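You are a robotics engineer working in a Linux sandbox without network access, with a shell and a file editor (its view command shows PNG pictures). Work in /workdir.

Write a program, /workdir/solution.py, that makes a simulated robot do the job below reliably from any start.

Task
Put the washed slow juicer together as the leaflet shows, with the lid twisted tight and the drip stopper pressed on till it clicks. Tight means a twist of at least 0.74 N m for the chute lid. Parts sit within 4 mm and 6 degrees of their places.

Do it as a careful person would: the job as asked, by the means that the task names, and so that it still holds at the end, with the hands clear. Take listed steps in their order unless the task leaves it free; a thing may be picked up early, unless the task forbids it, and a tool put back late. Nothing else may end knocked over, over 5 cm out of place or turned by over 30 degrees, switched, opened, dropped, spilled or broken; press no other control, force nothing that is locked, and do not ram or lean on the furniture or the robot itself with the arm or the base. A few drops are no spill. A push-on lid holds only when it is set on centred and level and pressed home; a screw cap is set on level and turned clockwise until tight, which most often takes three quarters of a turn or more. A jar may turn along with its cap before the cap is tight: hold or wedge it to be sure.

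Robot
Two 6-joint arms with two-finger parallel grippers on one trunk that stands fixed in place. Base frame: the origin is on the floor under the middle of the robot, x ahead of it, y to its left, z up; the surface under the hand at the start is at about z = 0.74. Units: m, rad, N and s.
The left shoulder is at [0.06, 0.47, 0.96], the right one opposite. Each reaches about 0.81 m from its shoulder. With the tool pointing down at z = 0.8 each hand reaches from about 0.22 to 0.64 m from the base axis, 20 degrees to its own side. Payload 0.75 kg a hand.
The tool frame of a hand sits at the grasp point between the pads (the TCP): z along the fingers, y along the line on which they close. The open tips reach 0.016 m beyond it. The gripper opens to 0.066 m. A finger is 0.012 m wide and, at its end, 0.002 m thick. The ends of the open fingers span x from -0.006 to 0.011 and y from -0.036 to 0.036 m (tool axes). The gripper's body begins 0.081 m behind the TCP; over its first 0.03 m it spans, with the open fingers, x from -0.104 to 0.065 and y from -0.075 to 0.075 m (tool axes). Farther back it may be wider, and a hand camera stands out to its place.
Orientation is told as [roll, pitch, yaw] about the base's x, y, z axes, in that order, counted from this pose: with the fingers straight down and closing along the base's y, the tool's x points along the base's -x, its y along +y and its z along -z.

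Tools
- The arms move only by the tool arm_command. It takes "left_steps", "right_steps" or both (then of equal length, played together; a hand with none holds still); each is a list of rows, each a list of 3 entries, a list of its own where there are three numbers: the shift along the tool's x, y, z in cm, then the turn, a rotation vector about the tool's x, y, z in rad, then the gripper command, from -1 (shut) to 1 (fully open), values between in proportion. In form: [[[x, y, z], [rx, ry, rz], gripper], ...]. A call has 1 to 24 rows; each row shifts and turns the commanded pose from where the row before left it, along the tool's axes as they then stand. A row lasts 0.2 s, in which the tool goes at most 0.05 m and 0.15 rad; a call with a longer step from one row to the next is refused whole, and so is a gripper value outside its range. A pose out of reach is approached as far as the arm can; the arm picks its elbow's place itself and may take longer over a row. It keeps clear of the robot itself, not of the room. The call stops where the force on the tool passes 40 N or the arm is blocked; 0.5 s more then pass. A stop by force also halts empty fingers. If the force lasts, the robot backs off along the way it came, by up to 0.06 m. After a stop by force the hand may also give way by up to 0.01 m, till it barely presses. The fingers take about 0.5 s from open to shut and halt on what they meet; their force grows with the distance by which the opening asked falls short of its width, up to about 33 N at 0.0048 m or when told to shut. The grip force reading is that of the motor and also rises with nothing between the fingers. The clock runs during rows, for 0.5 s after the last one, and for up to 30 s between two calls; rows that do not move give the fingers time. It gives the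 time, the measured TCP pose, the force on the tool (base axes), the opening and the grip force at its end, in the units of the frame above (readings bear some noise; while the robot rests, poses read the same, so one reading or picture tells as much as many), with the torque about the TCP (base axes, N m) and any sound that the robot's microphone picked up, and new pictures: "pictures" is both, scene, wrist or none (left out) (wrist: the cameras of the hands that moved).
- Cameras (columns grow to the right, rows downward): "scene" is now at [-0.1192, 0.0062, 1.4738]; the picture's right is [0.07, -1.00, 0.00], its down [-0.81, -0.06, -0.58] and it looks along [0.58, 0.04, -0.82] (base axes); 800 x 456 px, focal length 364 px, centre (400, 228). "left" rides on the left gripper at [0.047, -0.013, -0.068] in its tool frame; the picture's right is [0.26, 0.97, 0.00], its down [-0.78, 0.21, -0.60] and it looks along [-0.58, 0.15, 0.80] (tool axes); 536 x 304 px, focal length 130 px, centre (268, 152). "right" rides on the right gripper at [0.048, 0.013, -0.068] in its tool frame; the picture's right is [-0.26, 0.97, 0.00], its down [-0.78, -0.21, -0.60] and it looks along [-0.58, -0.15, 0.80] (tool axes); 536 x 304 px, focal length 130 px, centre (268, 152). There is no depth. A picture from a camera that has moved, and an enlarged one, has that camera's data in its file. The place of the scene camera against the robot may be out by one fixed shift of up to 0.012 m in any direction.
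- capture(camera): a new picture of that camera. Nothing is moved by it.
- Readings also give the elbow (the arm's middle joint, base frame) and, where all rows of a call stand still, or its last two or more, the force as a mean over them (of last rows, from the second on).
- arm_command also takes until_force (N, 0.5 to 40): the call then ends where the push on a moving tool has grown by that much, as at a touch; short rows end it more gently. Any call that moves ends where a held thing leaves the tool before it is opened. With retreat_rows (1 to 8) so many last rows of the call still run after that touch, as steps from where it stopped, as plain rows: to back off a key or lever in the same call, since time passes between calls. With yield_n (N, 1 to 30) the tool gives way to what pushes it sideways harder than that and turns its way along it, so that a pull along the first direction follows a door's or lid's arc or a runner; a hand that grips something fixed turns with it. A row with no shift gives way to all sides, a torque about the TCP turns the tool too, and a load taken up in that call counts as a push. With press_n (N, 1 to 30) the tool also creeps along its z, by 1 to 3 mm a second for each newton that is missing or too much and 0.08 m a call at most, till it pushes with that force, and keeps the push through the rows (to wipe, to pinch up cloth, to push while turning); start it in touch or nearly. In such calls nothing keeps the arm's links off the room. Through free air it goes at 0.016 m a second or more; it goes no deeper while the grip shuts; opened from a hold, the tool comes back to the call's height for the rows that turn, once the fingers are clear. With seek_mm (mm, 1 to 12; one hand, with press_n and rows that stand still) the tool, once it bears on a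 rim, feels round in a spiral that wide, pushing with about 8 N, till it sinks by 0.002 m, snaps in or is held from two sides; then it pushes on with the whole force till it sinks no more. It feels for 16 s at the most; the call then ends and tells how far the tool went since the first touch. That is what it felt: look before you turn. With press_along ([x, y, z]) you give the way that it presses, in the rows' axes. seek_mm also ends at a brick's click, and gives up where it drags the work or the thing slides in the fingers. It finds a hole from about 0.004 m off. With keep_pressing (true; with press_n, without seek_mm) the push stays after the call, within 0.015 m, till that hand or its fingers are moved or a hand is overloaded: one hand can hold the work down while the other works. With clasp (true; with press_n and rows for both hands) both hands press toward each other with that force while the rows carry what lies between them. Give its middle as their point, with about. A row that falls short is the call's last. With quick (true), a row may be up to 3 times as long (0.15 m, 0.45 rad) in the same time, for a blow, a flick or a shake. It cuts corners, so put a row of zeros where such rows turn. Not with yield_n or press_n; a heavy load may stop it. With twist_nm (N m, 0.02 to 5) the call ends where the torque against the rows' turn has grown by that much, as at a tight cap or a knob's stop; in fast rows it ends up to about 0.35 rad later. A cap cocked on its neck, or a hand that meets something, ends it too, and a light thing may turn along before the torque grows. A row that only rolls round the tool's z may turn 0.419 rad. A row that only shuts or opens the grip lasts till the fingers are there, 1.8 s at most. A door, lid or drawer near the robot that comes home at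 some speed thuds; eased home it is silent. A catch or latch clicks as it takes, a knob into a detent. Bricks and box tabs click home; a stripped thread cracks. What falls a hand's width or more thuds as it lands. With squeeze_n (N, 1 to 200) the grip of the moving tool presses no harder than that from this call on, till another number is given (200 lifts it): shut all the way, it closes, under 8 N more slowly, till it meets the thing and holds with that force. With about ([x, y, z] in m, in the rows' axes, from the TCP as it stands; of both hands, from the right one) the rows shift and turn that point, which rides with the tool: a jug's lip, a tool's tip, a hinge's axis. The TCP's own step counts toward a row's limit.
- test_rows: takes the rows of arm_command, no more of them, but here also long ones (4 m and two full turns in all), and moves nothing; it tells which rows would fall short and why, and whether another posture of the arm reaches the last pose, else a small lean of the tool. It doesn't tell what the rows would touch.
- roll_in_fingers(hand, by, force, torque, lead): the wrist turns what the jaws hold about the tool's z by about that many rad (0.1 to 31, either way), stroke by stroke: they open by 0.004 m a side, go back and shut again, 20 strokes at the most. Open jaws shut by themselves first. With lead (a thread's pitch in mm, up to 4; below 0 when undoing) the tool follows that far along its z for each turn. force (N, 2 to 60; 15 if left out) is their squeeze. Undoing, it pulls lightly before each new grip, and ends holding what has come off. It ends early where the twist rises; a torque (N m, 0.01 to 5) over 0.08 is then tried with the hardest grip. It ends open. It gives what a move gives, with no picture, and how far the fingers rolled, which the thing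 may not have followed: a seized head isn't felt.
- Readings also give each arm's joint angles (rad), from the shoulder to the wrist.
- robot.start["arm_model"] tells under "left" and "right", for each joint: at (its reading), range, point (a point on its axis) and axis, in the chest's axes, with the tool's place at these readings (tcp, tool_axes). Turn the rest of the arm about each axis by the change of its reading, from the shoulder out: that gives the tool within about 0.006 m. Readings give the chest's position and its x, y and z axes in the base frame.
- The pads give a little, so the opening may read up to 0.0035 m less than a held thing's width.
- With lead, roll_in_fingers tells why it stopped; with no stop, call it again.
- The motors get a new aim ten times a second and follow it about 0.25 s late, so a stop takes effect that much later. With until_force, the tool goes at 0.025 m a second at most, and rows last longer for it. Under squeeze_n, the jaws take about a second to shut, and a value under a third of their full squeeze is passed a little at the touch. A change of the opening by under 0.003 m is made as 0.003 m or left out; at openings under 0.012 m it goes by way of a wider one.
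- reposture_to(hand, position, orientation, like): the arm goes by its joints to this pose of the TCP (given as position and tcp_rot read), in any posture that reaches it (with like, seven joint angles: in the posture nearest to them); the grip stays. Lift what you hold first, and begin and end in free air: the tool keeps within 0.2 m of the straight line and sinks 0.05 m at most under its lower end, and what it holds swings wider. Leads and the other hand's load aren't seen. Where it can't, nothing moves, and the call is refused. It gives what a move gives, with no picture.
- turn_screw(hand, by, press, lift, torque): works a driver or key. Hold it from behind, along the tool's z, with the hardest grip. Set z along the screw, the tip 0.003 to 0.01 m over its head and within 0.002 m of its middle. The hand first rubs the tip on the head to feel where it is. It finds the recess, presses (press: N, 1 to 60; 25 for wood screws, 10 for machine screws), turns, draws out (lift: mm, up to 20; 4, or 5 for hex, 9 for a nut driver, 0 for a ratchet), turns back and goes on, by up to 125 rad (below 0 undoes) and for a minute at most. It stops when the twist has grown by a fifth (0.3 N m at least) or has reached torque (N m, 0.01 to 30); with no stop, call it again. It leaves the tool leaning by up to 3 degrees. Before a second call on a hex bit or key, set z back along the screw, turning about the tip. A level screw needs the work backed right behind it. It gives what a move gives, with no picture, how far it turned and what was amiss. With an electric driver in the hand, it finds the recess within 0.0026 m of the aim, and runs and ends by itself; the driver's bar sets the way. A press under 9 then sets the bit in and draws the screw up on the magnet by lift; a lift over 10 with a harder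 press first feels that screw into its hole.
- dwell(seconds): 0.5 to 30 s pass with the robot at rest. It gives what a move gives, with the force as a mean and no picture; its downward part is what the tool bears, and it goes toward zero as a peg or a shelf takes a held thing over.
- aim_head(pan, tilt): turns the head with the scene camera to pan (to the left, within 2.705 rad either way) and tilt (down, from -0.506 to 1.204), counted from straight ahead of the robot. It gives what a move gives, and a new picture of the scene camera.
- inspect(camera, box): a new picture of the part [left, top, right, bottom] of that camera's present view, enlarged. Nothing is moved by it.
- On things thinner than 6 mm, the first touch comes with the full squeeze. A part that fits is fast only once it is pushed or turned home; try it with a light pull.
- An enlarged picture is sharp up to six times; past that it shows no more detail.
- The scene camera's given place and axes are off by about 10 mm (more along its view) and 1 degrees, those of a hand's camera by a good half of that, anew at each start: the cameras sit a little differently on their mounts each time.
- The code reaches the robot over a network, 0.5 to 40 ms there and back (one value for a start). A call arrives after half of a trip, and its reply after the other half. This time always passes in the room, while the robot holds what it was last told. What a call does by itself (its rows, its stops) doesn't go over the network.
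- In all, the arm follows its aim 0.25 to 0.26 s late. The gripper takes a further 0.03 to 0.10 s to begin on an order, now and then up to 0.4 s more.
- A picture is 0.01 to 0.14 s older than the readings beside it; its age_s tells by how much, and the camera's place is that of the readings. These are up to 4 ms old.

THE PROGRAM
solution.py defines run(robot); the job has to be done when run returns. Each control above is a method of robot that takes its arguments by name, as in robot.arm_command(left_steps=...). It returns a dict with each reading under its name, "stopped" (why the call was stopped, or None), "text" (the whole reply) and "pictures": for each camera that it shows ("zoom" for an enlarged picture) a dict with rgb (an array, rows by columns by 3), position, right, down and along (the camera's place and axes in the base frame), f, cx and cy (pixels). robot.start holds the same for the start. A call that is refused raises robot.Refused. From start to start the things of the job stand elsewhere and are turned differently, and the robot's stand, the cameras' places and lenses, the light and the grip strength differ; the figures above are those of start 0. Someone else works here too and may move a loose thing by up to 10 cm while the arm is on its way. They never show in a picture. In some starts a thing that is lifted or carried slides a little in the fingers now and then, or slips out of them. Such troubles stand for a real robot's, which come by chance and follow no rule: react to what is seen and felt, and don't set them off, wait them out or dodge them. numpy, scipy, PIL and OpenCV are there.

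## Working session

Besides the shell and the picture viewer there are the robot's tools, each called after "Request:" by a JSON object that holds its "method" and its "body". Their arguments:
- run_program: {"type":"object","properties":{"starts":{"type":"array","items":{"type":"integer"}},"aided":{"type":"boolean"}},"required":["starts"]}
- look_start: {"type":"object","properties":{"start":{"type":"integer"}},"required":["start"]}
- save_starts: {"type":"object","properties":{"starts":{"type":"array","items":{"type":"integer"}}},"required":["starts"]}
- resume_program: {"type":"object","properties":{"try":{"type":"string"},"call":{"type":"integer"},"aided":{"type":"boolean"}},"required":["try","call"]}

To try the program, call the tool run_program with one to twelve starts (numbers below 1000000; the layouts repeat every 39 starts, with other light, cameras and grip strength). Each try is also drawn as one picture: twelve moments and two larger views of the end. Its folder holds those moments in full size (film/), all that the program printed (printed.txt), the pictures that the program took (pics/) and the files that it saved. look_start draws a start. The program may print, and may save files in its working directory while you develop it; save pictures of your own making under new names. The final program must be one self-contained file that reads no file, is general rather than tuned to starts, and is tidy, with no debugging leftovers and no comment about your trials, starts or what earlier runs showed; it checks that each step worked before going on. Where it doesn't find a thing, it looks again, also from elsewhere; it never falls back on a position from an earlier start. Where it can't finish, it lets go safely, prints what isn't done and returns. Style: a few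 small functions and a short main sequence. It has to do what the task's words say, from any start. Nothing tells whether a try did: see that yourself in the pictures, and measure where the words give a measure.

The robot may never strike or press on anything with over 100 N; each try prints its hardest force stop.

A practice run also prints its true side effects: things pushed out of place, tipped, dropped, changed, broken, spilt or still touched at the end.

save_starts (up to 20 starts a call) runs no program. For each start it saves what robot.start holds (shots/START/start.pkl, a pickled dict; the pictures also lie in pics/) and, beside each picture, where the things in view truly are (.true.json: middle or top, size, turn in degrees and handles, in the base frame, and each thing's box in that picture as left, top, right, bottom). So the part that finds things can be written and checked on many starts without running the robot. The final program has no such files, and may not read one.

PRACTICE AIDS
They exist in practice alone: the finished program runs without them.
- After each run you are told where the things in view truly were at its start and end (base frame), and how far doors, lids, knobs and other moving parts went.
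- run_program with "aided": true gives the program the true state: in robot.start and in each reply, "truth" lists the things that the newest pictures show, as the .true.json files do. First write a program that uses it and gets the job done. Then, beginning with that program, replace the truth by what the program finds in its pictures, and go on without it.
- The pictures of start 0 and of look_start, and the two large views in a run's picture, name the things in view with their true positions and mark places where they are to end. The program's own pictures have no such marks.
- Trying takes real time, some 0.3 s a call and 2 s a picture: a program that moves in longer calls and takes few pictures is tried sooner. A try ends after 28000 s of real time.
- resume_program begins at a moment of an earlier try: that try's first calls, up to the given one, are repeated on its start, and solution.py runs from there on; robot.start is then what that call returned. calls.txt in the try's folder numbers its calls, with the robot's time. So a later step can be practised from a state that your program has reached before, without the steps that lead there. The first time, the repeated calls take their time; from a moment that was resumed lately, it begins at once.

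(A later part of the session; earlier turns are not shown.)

```bash
cd /workdir && cat src/i_work.py
```

```text
# ---------------------------------------------------------------- moving one part

GENTLE = 6  # N, the squeeze for rubber
FEELERS = np.array([(0, 0, 0), (-1.5, 0, 0), (1.5, 0, 0), (0, 1.5, 0), (0, -1.5, 0)]) * MM


def misfit(part, seat):
    """How far a part is from a seat: sideways and upward in mm, and turned in degrees."""
    off = inv(seat) @ part.T
    turned = np.linalg.norm(untwist(off)[3:]) if part.name == "drum" else lean_of(off)
    return np.array([np.linalg.norm(off[:2, 3]) / MM, off[2, 3] / MM, turned / DEG])


def is_seated(scene, part):
    return (np.abs(misfit(part, scene.seat(part.name))) < [4.5, 4, 5]).all()


def look_in_hand(scene, arm, doubt=HELD, seat=None):
    """Look at the held part, twice if need be: it may slide just as the pictures are taken."""
    for _ in range(2):
        if shares := scene.look(arm, arm.held, (doubt, SLID), seat):
            return shares
    raise Trouble(f"the {arm.held.name} is not seen in the fingers")


def sight(scene, arm, part):
    """Look at a part that the hand is near. Returns how far the two were off from what was thought."""
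    before = inv(part.T) @ arm.hand.T
    if not scene.look(arm, part, [((5, 5, 0.3), (0, 0, 2))] if stands(part) else [SEATED, CAUGHT, ASKEW]):
        scene.lose(part)
        raise Trouble(f"the {part.name} is not where it was")
    return arm.miss(part.T @ before)


def reach_for(scene, plan, part, goal, standoff=STANDOFF):
    """Bring the fingers to a tool pose at a part, looking on the way. Returns that pose as it was last seen."""
    arm, arm.hold, goal = plan.arm, plan.hold, inv(part.T) @ goal
    scene.travel(arm, backed_off(part.T @ goal, plan.hold, standoff))
    surprise = sight(scene, arm, part)
    if sight(scene, arm, part) > 4 * MM:
        raise Trouble(f"the {part.name} does not keep still")
    for by in (0.03, 0.015):
        if surprise > 2.5 * MM:
            arm.glide(backed_off(part.T @ goal, plan.hold, by))
            surprise = sight(scene, arm, part)
    goal = part.T @ goal
    arm.glide(backed_off(goal, plan.hold, 0.8 * arm.miss(goal)), goal)
    arm.trim(goal, (1 if plan.hold.grip.soft else 1.5) * MM, touching=True)
    return goal


def grasp(arm, part):
    grip = arm.hold.grip
    arm.set_opening(0, squeeze_n=GENTLE if grip.soft else 200)
    if not max(grip.width - 9, 0.8) * MM < arm.width < (grip.width + 3) * MM:
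        raise Trouble(f"the fingers missed the {part.name}")


def pick_up(scene, part, plan):
    arm = plan.arm
    arm.opening = wide(plan.hold.grip)
    reach_for(scene, plan, part, plan.take)
    grasp(arm, part)
    part.attach(arm.hand)
    arm.held = part
    if part.name == "seal":
        part.shape = [Squashed(piece, part.local[Y, :3]) for piece in part.shape]
    arm.glide(halted(arm.hand.T, 40))
    look_in_hand(scene, arm, ((2,) * 3, (4,) * 3))


def aim(plan, seat, *halt):
    """The tool pose that holds the part, as it now sits in the fingers, at a halt over a seat."""
    part = plan.arm.held
    heading = 0 if part.name == "drum" else yaw_of(inv(seat) @ plan.put @ part.local)
    return halted(seat @ spin(Z, heading) @ inv(part.local), *halt)


def line_up(scene, plan, seat, height, back, within):
    """Look and correct at a halt, until the held part is over its seat."""
    arm, base = plan.arm, scene.parts["base"]
    for _ in range(5):
        juicer = [share for body, share in look_in_hand(scene, arm, seat=seat).items() if base in body.chain()]
        if max(juicer, default=1) < 0.3 and np.linalg.norm((seat[:3, 3] - base.p)[:2]) < 0.12:
            raise Trouble("the juicer is not where it was")
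        target = aim(plan, seat, height, back)
        off = apply(target, arm.held.local[:3, 3]) - arm.held.p
        if np.linalg.norm(off * [1, 1, 0.3]) < within * MM:
            return
        if arm.miss(target) > 4 * MM:
            arm.glide(target)
        arm.trim(target, 0.7 * within * MM, touching=True)


def lower(scene, plan, seat, place):
    """Bring the held part down onto its seat, or as near as the fingers get. If it catches, try a little aside."""
    arm = plan.arm
    halts = [(max(height, plan.drop), back, within) for height, back, within in place.halts]
    scene.travel(arm, aim(plan, seat, *halts[0]))
    line_up(scene, plan, seat, *halts[0])
    for halt in halts[1:]:
        arm.glide(aim(plan, seat, *halt), pace=0.3)
        line_up(scene, plan, seat, *halt)
    if halts[-1][0] == plan.drop:
        return
    for tries, aside in enumerate(FEELERS):
        guess = shifted(seat, aside)
        if tries:
            arm.glide(aim(plan, guess, *halts[-1]), pace=0.3)
            line_up(scene, plan, guess, *halts[-1])
        for height in np.linspace(halts[-1][0], plan.drop, 3)[1:]:
            arm.glide(aim(plan, guess, height), pace=0.2, touching=True)
            arm.trim(aim(plan, guess, height), 1.3 * MM, touching=True)
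        scene.look(arm, arm.held, [((1,) * 3, (2,) * 3), SLID])
        if (misfit(arm.held, seat) - (0, plan.drop, 0) < place.leeway).all():
            if plan.drop and misfit(arm.held, guess)[0] > 2.2:
                line_up(scene, plan, guess, plan.drop, 0, halts[-1][2])
            return
    arm.glide(aim(plan, seat, *halts[0]), pace=0.3)
    raise Trouble(f"the {arm.held.name} does not go down onto its seat")


def let_go(arm, by=0.055):
    """Open the fingers and draw them back."""
    if arm.held:
        release(arm.held)
    arm.set_opening(min(OPEN, max(loose(arm.hold.grip), arm.width + 4 * MM)))
    hold, arm.held, arm.hold = arm.hold, None, None
    arm.glide(backed_off(arm.hand.T, hold, by))


def find_on_seat(scene, part, seat, arm=None):
    """Look for a part on its seat or caught above it: with the head camera, and with an arm's if one is there."""
    def is_at(T, doubt):
        part.local = T
        return scene.look(arm, part, [doubt]) if arm else scene.see(part, doubt)

    last = part.local
    if is_at(seat, SEATED):
        return True
    view = scene.view(arm, np.r_[bounds(part), bounds(part) + 0.05 * UP], 3 if arm else 6)
    if any(is_at(T, CAUGHT) for T in perches(view, part, seat)):
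        return True
    part.local = last
    return False


def set_down(scene, plan, seat, place):
    """Put the held part on a seat, and see where it has come to rest."""
    part = plan.arm.held
    lower(scene, plan, seat, place)
    if not plan.drop:
        plan.arm.relax()
    let_go(plan.arm)
    if not find_on_seat(scene, part, seat, plan.arm):
        scene.lose(part)


def free_spots(scene, part):
    """A few places on the table, handy for both arms, with room for a part."""
    taken = cKDTree(np.concatenate([apply(other.T, hull_of(other.name).surface(0.01))[:, :2]
                                    for other in scene.parts.values() if other is not part]))
    spots = grid((0.26, -0.5), (0.56, 0.5), 0.03)
    spare = taken.query(spots[:, :2])[0] - hull_of(part.name).size
    costs = np.linalg.norm(np.abs(spots) - (0.36, 0.15, 0), axis=1) - 4 * np.minimum(spare, 0.05)
    costs[spare < 0.012] = np.inf
    for _ in range(5):
        if np.isfinite(costs.min()):
            spot = spots[costs.argmin()]
            costs[np.linalg.norm(spots - spot, axis=1) < 0.12] = np.inf
            yield pose(spot + TABLE * UP) @ spin(Z, yaw_of(scene.parts["base"].T))


def laid(name, spot, arm):
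    """The pose of a part that lies on its side at a spot, its top towards an arm."""
    towards = unit((arm.shoulder - spot[:3, 3]) * [1, 1, 0])
    rest = min(fallen(name), key=lambda T: lean_of(T) - 0.1 * towards @ T[:3, 2])
    return shifted(rest, spot[:3, 3] - rest[:3, :3] @ hull_of(name).middle * [1, 1, 0])


def make_room(scene, part):
    """A move that takes a neighbour on the table out of this part's way."""
    def distance(point):
        return np.linalg.norm(point - part.p)

    for other in sorted(scene.parts.values(), key=lambda other: distance(other.p)):
        if other is not part and other.name in PLACES and stands(other) and distance(other.p) < 0.16:
            for spot in (spot for spot in free_spots(scene, other) if distance(spot[:3, 3]) > 0.18):
                if plan := plan_move(scene.rooms(other), other.name, other.T, spot, ON_TABLE):
                    return other, plan, spot, ON_TABLE
    raise Trouble(f"no grasp takes the {part.name} to its place")


def plan_part(scene, part):
    """The next move for a part: to its seat; failing that, to a spot from where it can be taken better."""
    plan_for = functools.partial(plan_move, scene.rooms(part), part.name)
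    seat, place = scene.seat(part.name), PLACES[part.name]
    if plan := plan_for(part.T, seat, place):
        return part, plan, seat, place
    spots = list(free_spots(scene, part))
    for spot in spots:
        if (plan := plan_for(part.T, spot, ON_TABLE)) and plan_for(spot, seat, place):
            return part, plan, spot, ON_TABLE
    for spot, arm in itertools.product(spots if lean_of(part.T) > 20 * DEG else (), scene.arms):
        lying = laid(part.name, spot, arm)
        if (plan := plan_for(part.T, lying, ON_TABLE)) and plan_for(lying, spot, ON_TABLE):
            return part, plan, lying, ON_TABLE
    return make_room(scene, part)


def move(scene, part, plan, seat, place):
    pick_up(scene, part, plan)
    set_down(scene, plan, seat, place)


def put_aside(scene, arm):
    """Stand the held part on a free spot of the table."""
    part = arm.held
    scene.look(arm, part, [HELD, SLID])
    hold, room = arm.hold._replace(pose=inv(part.local)), scene.rooms(part)[scene.arms.index(arm)]
    arm.glide(arm.links(raised(arm, arm.q, 0.06))[2])
    for spot in free_spots(scene, part):
        puts = spot @ ROUND[:1 if part.name == "drum" else None] @ hold.pose
        put = cheapest(puts, np.maximum(arm.strain(puts), arm.strain(backed_off(puts, hold))),
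                       lambda T: putting(room, hold, T, ON_TABLE))[1]
        if put is not None:
            scene.travel(arm, halted(put, 30))
            scene.look(arm, part, [HELD, SLID])
            arm.glide(halted(put, -1), pace=0.2, touching=True)
            arm.relax()
            return let_go(arm)
    raise Trouble(f"there is no room to put the {part.name} down")
```

```bash
cd /workdir && cat src/d_parts.py src/h_eyes.py src/g_find.py
```

```text
# ---------------------------------------------------------------- the juicer and the robot, in mm

JUICE, PULP = np.array([-70, -87.2]), np.array([70, -87.2])  # seats of the cups on the base
PEG = spoke(-129, (95, 0, 0))[:2]  # takes the stopper, on the drum's juice spout

SHAPES = {
    "base": [
        Lathe([(72, 12, 0), (72.2, 50, 0), (63.6, 121.5), (63.1, 127.3), (56.9, 127.3), (54.7, 120.3),
               (6.5, 120.3), (6.5, 155, 0), (4.1, 158), (0, 158)]),
        Block(mirrored([(x, y, z) for z in (2.5, 9.7) for x, y in
                        ((93, -123), (104, -119), (107.3, -107), (107.3, -49.6), (70.5, 54.5), (40, 77))]), 2.5),
        Block(mirrored([(x, y, z) for y in (64.2, 77.3) for x, z in ((6.8, 30), (6.8, 172), (2.9, 182))])),
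        *(Lathe([(34, 12.2), (34, 18.2), (31.4, 18.2), (32.5, 12.2)], at) for at in (JUICE, PULP))],
    "drum": [
        Lathe([(8.4, 0, 0), (54.1, 0), (60.1, 78.3), (56.7, 78.3), (50.6, 4.2), (8.4, 4.2)], clear=True),
        Block(spoke(-129, box((56, 109), (-8.7, 8.7), (10.2, 18.5))), 2.5),
        Block(spoke(-51, box((56, 109), (-12.3, 12.3), (10.2, 20))), 2.5),
        Lathe([(5.6, 21), (5.6, 31, 0), (4.7, 32.7), (0, 32.7)], PEG),
        Block(box((-12, 12), (58, 76), (12, 58)), shown=False, clear=True)],
    "pot": [Lathe([(0, 0), (29, 0), (29, 83.6), (26, 83.6), (26, 4, 0), (0, 4)])],
    "beaker": [Lathe([(0, 0), (29, 0), (29, 84.5), (26, 84.5), (26, 3.8), (0, 3.8)], clear=True)],
    "sieve": [Lathe([(0, 0), (21, 0), (23.4, 3, 0), (23.4, 14, 0), (28.9, 14), (28.9, 26), (25.9, 26), (25.9, 17),
                     (20.9, 17), (20.8, 3.7), (0, 3.7)])],
    "seal": [Lathe([(7.7, 2), (9.7, 0, 0), (15, 0), (15, 8.9, 0), (14, 10, 0), (7.7, 10), (7.7, 2, 0)])],
    "stopper": [Lathe([(0, 0), (11, 0), (10.85, 16.1, 0), (9.8, 17.7, 0), (9, 18, 0), (0, 18)])],
    "cage": [Lathe([(50, 54), (54, 54), (54, 66), (50, 66), (50, 54, 0)]),
             Lathe([(45.3, 0), (49, 0), (49, 6), (45.3, 6), (45.3, 0, 0)]),
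             Lathe([(47.2, 6, 0), (52, 54, 0)], clear=True, shown=False)],
    "basket": [Lathe([(19.8, 0), (43, 0), (44.2, 9.3), (47.9, 55.6), (48.8, 67.4), (45.4, 67.4), (44.6, 55.6),
                      (41, 9.3), (40.3, 3.5), (19.8, 3.5), (19.8, 0, 0)])],
    "auger": [Lathe([(0, 52), (29.7, 52), (8.9, 52), (8.9, 73.8), (6.9, 76), (0, 76)]),
              Lathe([(0, 0), (30, 0), (36, 10), (28, 49), (0, 49)], clear=True, shown=False)],
    "lid": [Lathe([(22.2, 12, 0), (61.5, 12, 0), (61.5, 0, 0), (64.8, 0), (64.8, 14.8), (25.4, 16), (25.5, 75),
                   (22.2, 75), (22.2, 12, 0)])],
    "hopper": [Lathe([(17.1, 0), (20, 0, 0), (21, 14, 0), (28, 14, 0), (52, 34), (52, 46), (48.8, 46), (48.8, 35.5),
                      (28, 16, 0), (17.1, 15), (17.1, 0, 0)])],
    "pusher": [Lathe([(0, 0), (14.8, 0), (14.8, 50, 0), (24, 50), (24, 54), (12.9, 54), (14.9, 87.8), (12, 92),
                      (0, 92)])],
}

COLOURS = {  # in the order of the search, large parts first
    "base": (200, 180, 152), "lid": (55, 50, 47), "basket": (82, 70, 53), "hopper": (210, 192, 163),
    "drum": (100, 93, 87), "cage": (123, 108, 98), "pot": (56, 42, 33), "auger": (103, 73, 54), "pusher": (63, 57, 54),
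    "sieve": (175, 110, 66), "beaker": (162, 138, 115), "seal": (190, 80, 58), "stopper": (98, 148, 82)}

FINGER_TIP = [(x, y, 16) for x in (-1, 8.9) for y in (0, 1.7)] + [(x, y, -30) for x in (-17.5, 18) for y in (4.5, 22)]
FINGER_ROOT = [(x, y, z) for x, z, ys in ((-17, -29, (5, 21)), (17.5, -29, (5, 21)), (32, -45, (7, 29)),
                                          (33, -56, (7, 32)), (27, -82, (7, 34)), (-27, -82, (7, 34)),
                                          (-28, -60, (7, 32))) for y in ys]


def fingertips(opening):
    return np.array(box((0, 0.009), (-opening / 2, opening / 2), (0.016,)))


def finger_shape(side):
    return [Block(np.array(FINGER_TIP) * [1, side, 1]), Block(np.array(FINGER_ROOT) * [1, side, 1], shown=False)]


def hand_shape(side):
    """Rail, wrist and the housing on the back of the hand, then the small camera."""
    return [Block(box(*spans), shown=False) for spans in (
        ((-32, 32), (-75, 75), (-110, -81)), ((-27, 27), (-27, 27), (-220, -110)),
        ((-110, -27), (-23, 23), (-145, -95)), ((38, 65), (-27 * side, -2 * side), (-88, -64)))]


LINK_SHAPES = ([Block(box((-35, 35), (-35, 35), (0, 10)) + box((-35, 100), (-45, 45), (260, 340)), shown=False)],
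               [Block(box((-40, 40), (-40, 40), (-30, 320)), shown=False)])
SHOULDER = [(115, 830), (115, 860), (80, 870), (80, 1010), (0, 1010)]
TRUNK = [Block(box((-100, 170), (-600, 600), (740, 830)), shown=False),
         *(Lathe(SHOULDER, (60, y), shown=False) for y in (470, -470))]
# ---------------------------------------------------------------- the scene

def release(part):
    part.attach(None)
    part.shape = SHAPES[part.name]


class Scene:
    """The robot, its cameras, and what is known about the parts."""

    def __init__(self, robot):
        self.robot = robot
        self.arms = [Arm(robot, "left", 1), Arm(robot, "right", -1)]
        self.trunk = Frame(shape=TRUNK)
        self.brink = Frame(pose((0.014, 0, 0)), shape=TRUNK[:1])  # as far as the trunk may hide the table from the head
        self.head = Frame()
        self.lenses = dict(robot.start["pictures"])
        self.parts = {}
        self.lost = {}  # parts that have gone from where they were last seen
        self.last_seen = {}  # for each part, the last overview in which its place was known

    def bodies(self):
        return [self.trunk, *self.parts.values(), *(body for arm in self.arms for body in arm.bodies)]

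    def blockers(self, arm=None):
        """What may hide things from an arm's camera, or from the head's."""
        return [body for body in self.bodies() if body not in arm.bodies[:3]] if arm else [*self.bodies(), self.brink]

    def rooms(self, part):
        """What is in each arm's way when it handles this part."""
        others = [self.trunk, *(other for other in self.parts.values() if other is not part)]
        return [Room(arm, others, max(part.p[0], self.parts["base"].p[0] + 0.03) + 0.11) for arm in self.arms]

    def seat(self, name):
        under = self.parts[PLACES[name].on].T
        return pose(apply(under, np.array(PLACES[name].seat) * MM)) @ spin(Z, yaw_of(under))

    def view(self, arm, points=None, most=6):
        """A picture of the head camera, or of an arm's, enlarged to take in these points."""
        name, camera = (arm.name, arm.camera) if arm else ("scene", self.head)
        lens = self.lenses[name]
        size = np.array(lens["rgb"].shape[1::-1])
        low, high, columns = np.zeros(2), size, (0, None)
        if points is not None:
            x = apply(inv(camera.T), points)
            uv = (lens["f"] * x[:, :2] / np.maximum(x[:, 2:], 0.01) + size / 2).clip(0, size)
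            half = size / 2 * np.clip((np.ptp(uv, axis=0) / size).max() * 1.1 + 0.04, 1 / most, 1)
            middle = ((uv.min(0) + uv.max(0)) / 2).clip(half, size - half)
            low, high = middle - half, middle + half
            if not arm:
                left, right = (np.sort(uv[:, 0])[[0, -1]] - low[0]) * size[0] / (2 * half[0])
                columns = max(int(left) - 90, 0), int(right) + 90
        reply = self.robot.inspect(camera=name, box=[*low.tolist(), *high.tolist()])
        return View(reply["pictures"]["zoom"], camera, self.blockers(arm), columns)

    def overview(self):
        """The whole table, in two enlarged pictures of the head camera side by side."""
        height, width = self.lenses["scene"]["rgb"].shape[:2]
        areas = [[u, height / 4, u + width / 2, 3 * height / 4] for u in (0, width / 2)]
        halves = [self.robot.inspect(camera="scene", box=area)["pictures"]["zoom"] for area in areas]
        return View(dict(halves[0], rgb=np.hstack([half["rgb"] for half in halves])), self.head, self.blockers())

    def near(self, view, point, radius):
        return [part for part in self.parts.values()
                if np.linalg.norm((part.p - point)[:2]) < radius and view.inside(view.project(bounds(part))).any()]

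    def look(self, arm, part=None, doubts=(), seat=None):
        """Fit the hand's pose, and a part's, to new pictures; the part is allowed each doubt in turn until it is seen,
        and the hand more each time. Returns the share of each body's edges that was found, or nothing."""
        points = [apply(arm.hand.T, np.array(box((0,), (-1, 1), (0, 1))) * [0, arm.width / 2, 0.016])]
        if part:
            points += [apply(T, hull_of(part.name).corners) for T in (part.T, seat) if T is not None]
        points = np.concatenate(points)
        wrist, head = self.view(arm, points if part else None, 3), self.view(None, points)
        sights = [(wrist, self.near(wrist, arm.hand.p, 0.2 if part else 0.45)),
                  (head, self.near(head, arm.hand.p, 0.15) * bool(part) + arm.fingers)]
        pivot = inv(part.local)[:3, 3] if part and part is arm.held else (0, 0, 0)
        for free in [{part: loosely(part, *doubt, pivot)} for doubt in doubts] or [{}]:
            before = {frame: frame.local for frame in free}
            shares, left = fit(sights, {arm.hand: arm.hand_doubt(), **free})
            seen = any(shows(shares, body) for body in ([part] if part else list(shares)))
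            if seen and not (part and has_gone(wrist, part, 0.25)):
                arm.learn(left[:6, :6])
                return shares
            for frame, local in before.items():
                frame.local = local
            arm.pose_bodies()
            arm.doubt[:6, :6] += np.diag(2 * WANDER) ** 2
        return None

    def see(self, part, doubt):
        """Fit a part, with the drum if that sits on it, to a close picture of the head. Says whether it is seen."""
        free = {part: loosely(part, *doubt)}
        if (drum := self.parts.get("drum")) and drum.parent is part:
            free[drum] = loosely(drum, (0.7, 0.7, 0.4), (0.7, 0.7, 2))
        before = {frame: frame.local for frame in free}
        view = self.view(None, np.concatenate([bounds(body) for body in free]))
        seen = shows(fit([(view, list(free))], free)[0], part)
        for frame in () if seen else free:
            frame.local = before[frame]
        return seen

    def orient(self, part):
        """Give a keyed part the heading at which most of its edges are met in a close picture."""
        turned = [Frame(T, shape=part.shape, name=part.name) for T in part.T @ spin(Z, np.arange(0, 360, 4) * DEG)]
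        view = self.view(None, np.concatenate([bounds(guess) for guess in turned]))
        scores = [np.sum(agreement(*view.meets(guess, step=9, alone=True), 6) - 0.3) for guess in turned]
        part.local = turned[np.argmax(scores)].local

    def lose(self, part):
        release(part)
        self.lost[part.name] = self.parts.pop(part.name)

    def choose(self, finds):
        """Of several guesses at a part, the one that a close picture bears out best. It may also lean on something."""
        view = self.view(None, np.concatenate([bounds(found) for found in finds]))
        tries = [(found, STANDING) for found in finds if stands(found)] + [(copy.copy(found), ASKEW) for found in finds]
        for found, doubt in tries:
            fit([(view, [found])], {found: loosely(found, *doubt)})
        return max(tries, key=lambda entry: explains(view, entry[0]) * (1 if entry[1] is STANDING else 0.85))[0]

    def confirm(self, found, closely=True):
        """Take note of where a part was found, if a close picture bears it out."""
        if closely and found.name in KEYED and stands(found):
            self.orient(found)
        if closely and not self.see(found, STANDING if stands(found) else FALLEN):
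            return False
        self.parts[found.name] = self.lost.pop(found.name, found)
        self.parts[found.name].local = found.local
        return True

    def find(self, view, name, area=WORKTOP, down=False):
        """Search a view for a part that stands on the table, or has fallen down there."""
        others = [part for part in self.parts.values() if not part.parent]
        view.blockers = [body for body in view.blockers if body.name not in SHAPES] + others
        score, found = search(view, name, area, down, others)
        return score > (0.6 if down else 0.45) and self.confirm(found, closely=view.camera is self.head)

    def find_all(self):
        """The first search. The surest finds are taken first, so that no part is mistaken for another."""
        view = self.overview()
        finds = {name: search(view, name, WORKTOP) for name in SHAPES}
        for name, (score, part) in sorted(finds.items(), key=lambda entry: -entry[1][0]):
            if score < 0.7 or clashes(part, self.parts.values()):
                score, part = search(view, name, WORKTOP, others=self.parts.values())
            if score > 0.45:
                self.parts[name], self.last_seen[name] = part, view
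                view.blockers.append(part)

    def calibrate_head(self):
        """The parts stand upright on the table: that tells how the head camera truly sits."""
        views = {part: self.view(None, bounds(part)) for part in self.parts.values()}
        for part, view in views.items():
            fit([(view, [part])], {part: loosely(part, (3, 3, 0), (0, 0, 3))})
        free = {part: loosely(part, (40, 40, 0), (0, 0, 3)) for part in views}
        sights = [(view, [part]) for part, view in views.items()]
        for _ in range(3):
            shares = fit(sights, {self.head: spread(8, 1), **free}, search=False)[0]
        for name, part in list(self.parts.items()):
            if name in KEYED:
                self.orient(part)
            if not (self.see(part, STANDING) if name in KEYED else shows(shares, part)):
                del self.parts[name]

    def view_fingers(self, arm):
        return self.view(arm, apply(arm.hand.T, fingertips(OPEN)), 2)

    def calibrate_mount(self, arm, views):
        """The fingers tell how the camera truly sits on the hand."""
        given, fits = arm.camera.local, []
        for along in np.arange(-32, 33, 8) * MM:
            arm.camera.local = given @ pose(along * UP)
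            shares = fit([(view, arm.fingers) for view in views], {arm.camera: spread(6, 0.5)})[0]
            fits.append((sum(shares.values()) - 5 * abs(along), arm.camera.local))
        arm.camera.local = max(fits, key=lambda entry: entry[0])[1]

    def travel(self, arm, target):
        others = [body for body in self.bodies() if body not in (*arm.bodies, arm.held)]
        room = Room(arm, others, max(0.56, target[0, 3], arm.hand.p[0], (arm.held or arm.hand).p[0]) + 0.12)
        arm.follow(plan_way(room, arm.joints(target)))

    def parking(self, arm):
        return pose((0.27, 0.56 * arm.side, 1.1)) @ spin(Z, 0.4 * arm.side) @ DOWN

    def park(self, arm):
        if arm.miss(self.parking(arm)) > 0.05:
            self.travel(arm, self.parking(arm))
# ---------------------------------------------------------------- finding parts

WORKTOP = np.array([(0.18, -0.68), (0.79, 0.68)])
KEYED = ("base", "drum")  # the other parts are round
# How far a part may be from where it is thought to be: in mm along its axes, and in degrees about them.
STANDING, FALLEN, ASKEW = ((3, 3, 0), (0, 0, 3)), ((5, 5, 5), (9, 9, 3)), ((9, 9, 9), (12, 12, 9))
HELD, SLID = ((0.7,) * 3, (1.5,) * 3), ((5,) * 3, (10,) * 3)
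SEATED, CAUGHT = ((2, 2, 3), (2, 2, 2)), ((2, 2, 3), (8, 8, 2))


def shows(shares, part):
    """Whether enough of a part's edges were found. Those of clear parts are faint."""
    return shares[part] > (0.42 if part.name in ("beaker", "drum") else 0.55)


def stands(part):
    return abs(part.p[2] - TABLE) < MM and lean_of(part.T) < DEG


def bounds(part):
    return apply(part.T, hull_of(part.name).corners)


def loosely(part, mm, degrees, pivot=(0, 0, 0)):
    """A covariance for a part's pose; it tilts about a point of its own."""
    lever, heading = np.eye(6), degrees[2] if part.name in KEYED else 0
    lever[:3, 3:] = np.cross(np.eye(3), pivot)
    return lever @ spread(np.array(mm), np.array([*degrees[:2], heading])) @ lever.T


def grid(low, high, step):
    x, y = (np.linspace(a, b, 2 * math.ceil((b - a) / step) + 1)[1::2] for a, b in zip(low, high))
    return np.array(box(x, y, [0]))


def fallen(name):
    """The poses in which a part can lie on the table, other than upright."""
    profile = np.concatenate([piece.rz for piece in SHAPES[name] if isinstance(piece, Lathe) and not piece.at.any()])
    hull = ConvexHull(np.r_[profile, profile * [-1, 1]])
    for ends, (r, z, height) in zip(hull.points[hull.simplices], hull.equations):
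        if r > -1e-6 and z > -0.99 and np.linalg.norm(ends[0] - ends[1]) > 0.3 * np.ptp(profile[:, 1]):
            rest = pose(-height * UP) @ spin(Y, math.acos(-z))
            yield from spin(Z, np.arange(0, 360, 15 if z < 0.99 else 360) * DEG) @ rest


def tints(view, name, points):
    """How the colours seen at these points differ from a part's own, as logarithms."""
    uv = view.project(points)
    u, v = uv[view.inside(uv)].astype(int).T
    return np.log((view.rgb[v, u] + 5.0) / np.add(COLOURS[name], 5))


def likeness(view, part, within):
    """How well edges and colour bear out that a part is where it is thought to be: 0 to 1."""
    points, tangents = view.outline(part)
    if len(points) < 12:
        return 0
    found = np.sum(view.misses(view.project(points), view.normals(points, tangents))[1] < within)
    whole = len(view.outline(part, alone=True)[0])
    tint = np.median(tints(view, part.name, np.r_[points, apply(part.T, part.shape[0].surface(4 * MM))]), 0)
    return found / (0.6 * len(points) + 0.4 * whole) / (1 + (tint.std() / 0.17) ** 4 + (tint.mean() / 0.7) ** 4)


def has_gone(view, part, least=0.45):
    """Whether the view shows the place of a part, but not the part."""
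    distances = view.meets(part)[0]
    return len(distances) > 15 and np.mean(distances < 2) < least


def candidates(view, shape, poses, offsets):
    """Slide a shape from each pose by each offset. Returns the poses where most of its edges are met, best first."""
    found = []
    for T in poses:
        points, tangents = view.outline(Frame(T, shape=shape), step=9, alone=True)
        if len(points) > 8:
            every = 1 + len(points) // 90
            points, tangents = points[::every], tangents[::every]
            misses = view.misses(view.project(points + offsets[:, None]), view.normals(points, tangents))
            score = agreement(*misses[1:], 4).mean(1)
            found.append((score.max(), shifted(T, offsets[score.argmax()])))
    return [T for _, T in sorted(found, key=lambda entry: -entry[0])]


def perches(view, part, seat):
    """The poses, level or aslant, in which a part best matches a view as caught above its seat."""
    middle, top = pose(hull_of(part.name).middle[2] * UP), PLACES[part.name].halts[-1][0]
    tilts = [twist(np.r_[0, 0, 0, axis]) for lean in (0.01, 0.25, 0.5, 0.75, 1) for axis in ring(lean, 0, 1)]
    poses = [shifted(seat @ middle @ tilt @ inv(middle), top / 2 * MM * UP) for tilt in tilts[11:]]
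    offsets = np.array(box((-2, 0, 2), (-2, 0, 2), np.arange(-top / 2, top / 2, 1.5))) * MM
    skin = part.shape[0].surface(4 * MM)
    return [T for T in candidates(view, part.shape, poses, offsets)
            if np.sum(tints(view, part.name, apply(T, skin)).std(1) < 0.25) > 0.2 * len(skin)][:3]


def clashes(part, others):
    middle = apply(part.T, [hull_of(part.name).middle])
    return any(hull_of(other.name).distance(apply(inv(other.T), middle))[0] < 0 for other in others)


def guesses(view, name, area, down=False, others=(), count=12):
    """Poses of a part that match a view in an area of the table, standing or fallen down, clear of the others."""
    distance = np.linalg.norm(view.camera.p - np.r_[area.mean(0), TABLE])
    tile, keyed, rests = 0.13 * distance, name in KEYED, list(fallen(name)) if down else [np.eye(4)]
    poses = [shifted(rest, middle + TABLE * UP) for middle, rest in itertools.product(grid(*area, tile), rests)]
    offsets = grid([-tile / 2] * 2, [tile / 2] * 2, 4 * distance / view.f)
    for T in candidates(view, SHAPES[name][:1] if keyed else SHAPES[name], poses, offsets)[:count]:
        part = Frame(T, shape=SHAPES[name], name=name)
        if clashes(part, others):
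            continue
        if keyed:
            turned = [Frame(P, shape=part.shape, name=name) for P in T @ spin(Z, np.arange(0, 360, 10) * DEG)]
            part = max(turned, key=lambda guess: likeness(view, guess, 5))
        fit([(view, [part])], {part: loosely(part, *(FALLEN if down else STANDING))}, search=False)
        yield part


def search(view, name, area, down=False, others=()):
    """The best of the guesses, and how well it matches."""
    best = (0, None)
    for part in guesses(view, name, area, down, others):
        best = max(best, (likeness(view, part, 2), part), key=lambda entry: entry[0])
        if best[0] > 0.88:
            break
    return best


def explains(view, part):
    """How well a part accounts for a view: its edges are there, and its outline takes in many of the view's."""
    sides = ConvexHull(view.project(bounds(part))).equations
    return likeness(view, part, 2) * np.mean((view.found[:, :2] @ sides[:, :2].T + sides[:, 2]).max(1) < 3)


def trace(news, name):
    """The few poses, standing or fallen, in which a part best accounts for what has changed in a view."""
    finds, best = list(guesses(news, name, WORKTOP, count=6)), []
    if not any(likeness(news, part, 2) > 0.9 for part in finds):
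        finds += guesses(news, name, WORKTOP, down=True, count=40)
    for part in sorted(finds, key=lambda part: -explains(news, part)):
        rival = all(part.T[:3, 2] @ other.T[:3, 2] < 0.8 and np.linalg.norm(part.p - other.p) < 0.13 for other in best)
        if rival and likeness(news, part, 2) > 0.3:
            best.append(part)
    return best[:4]
```

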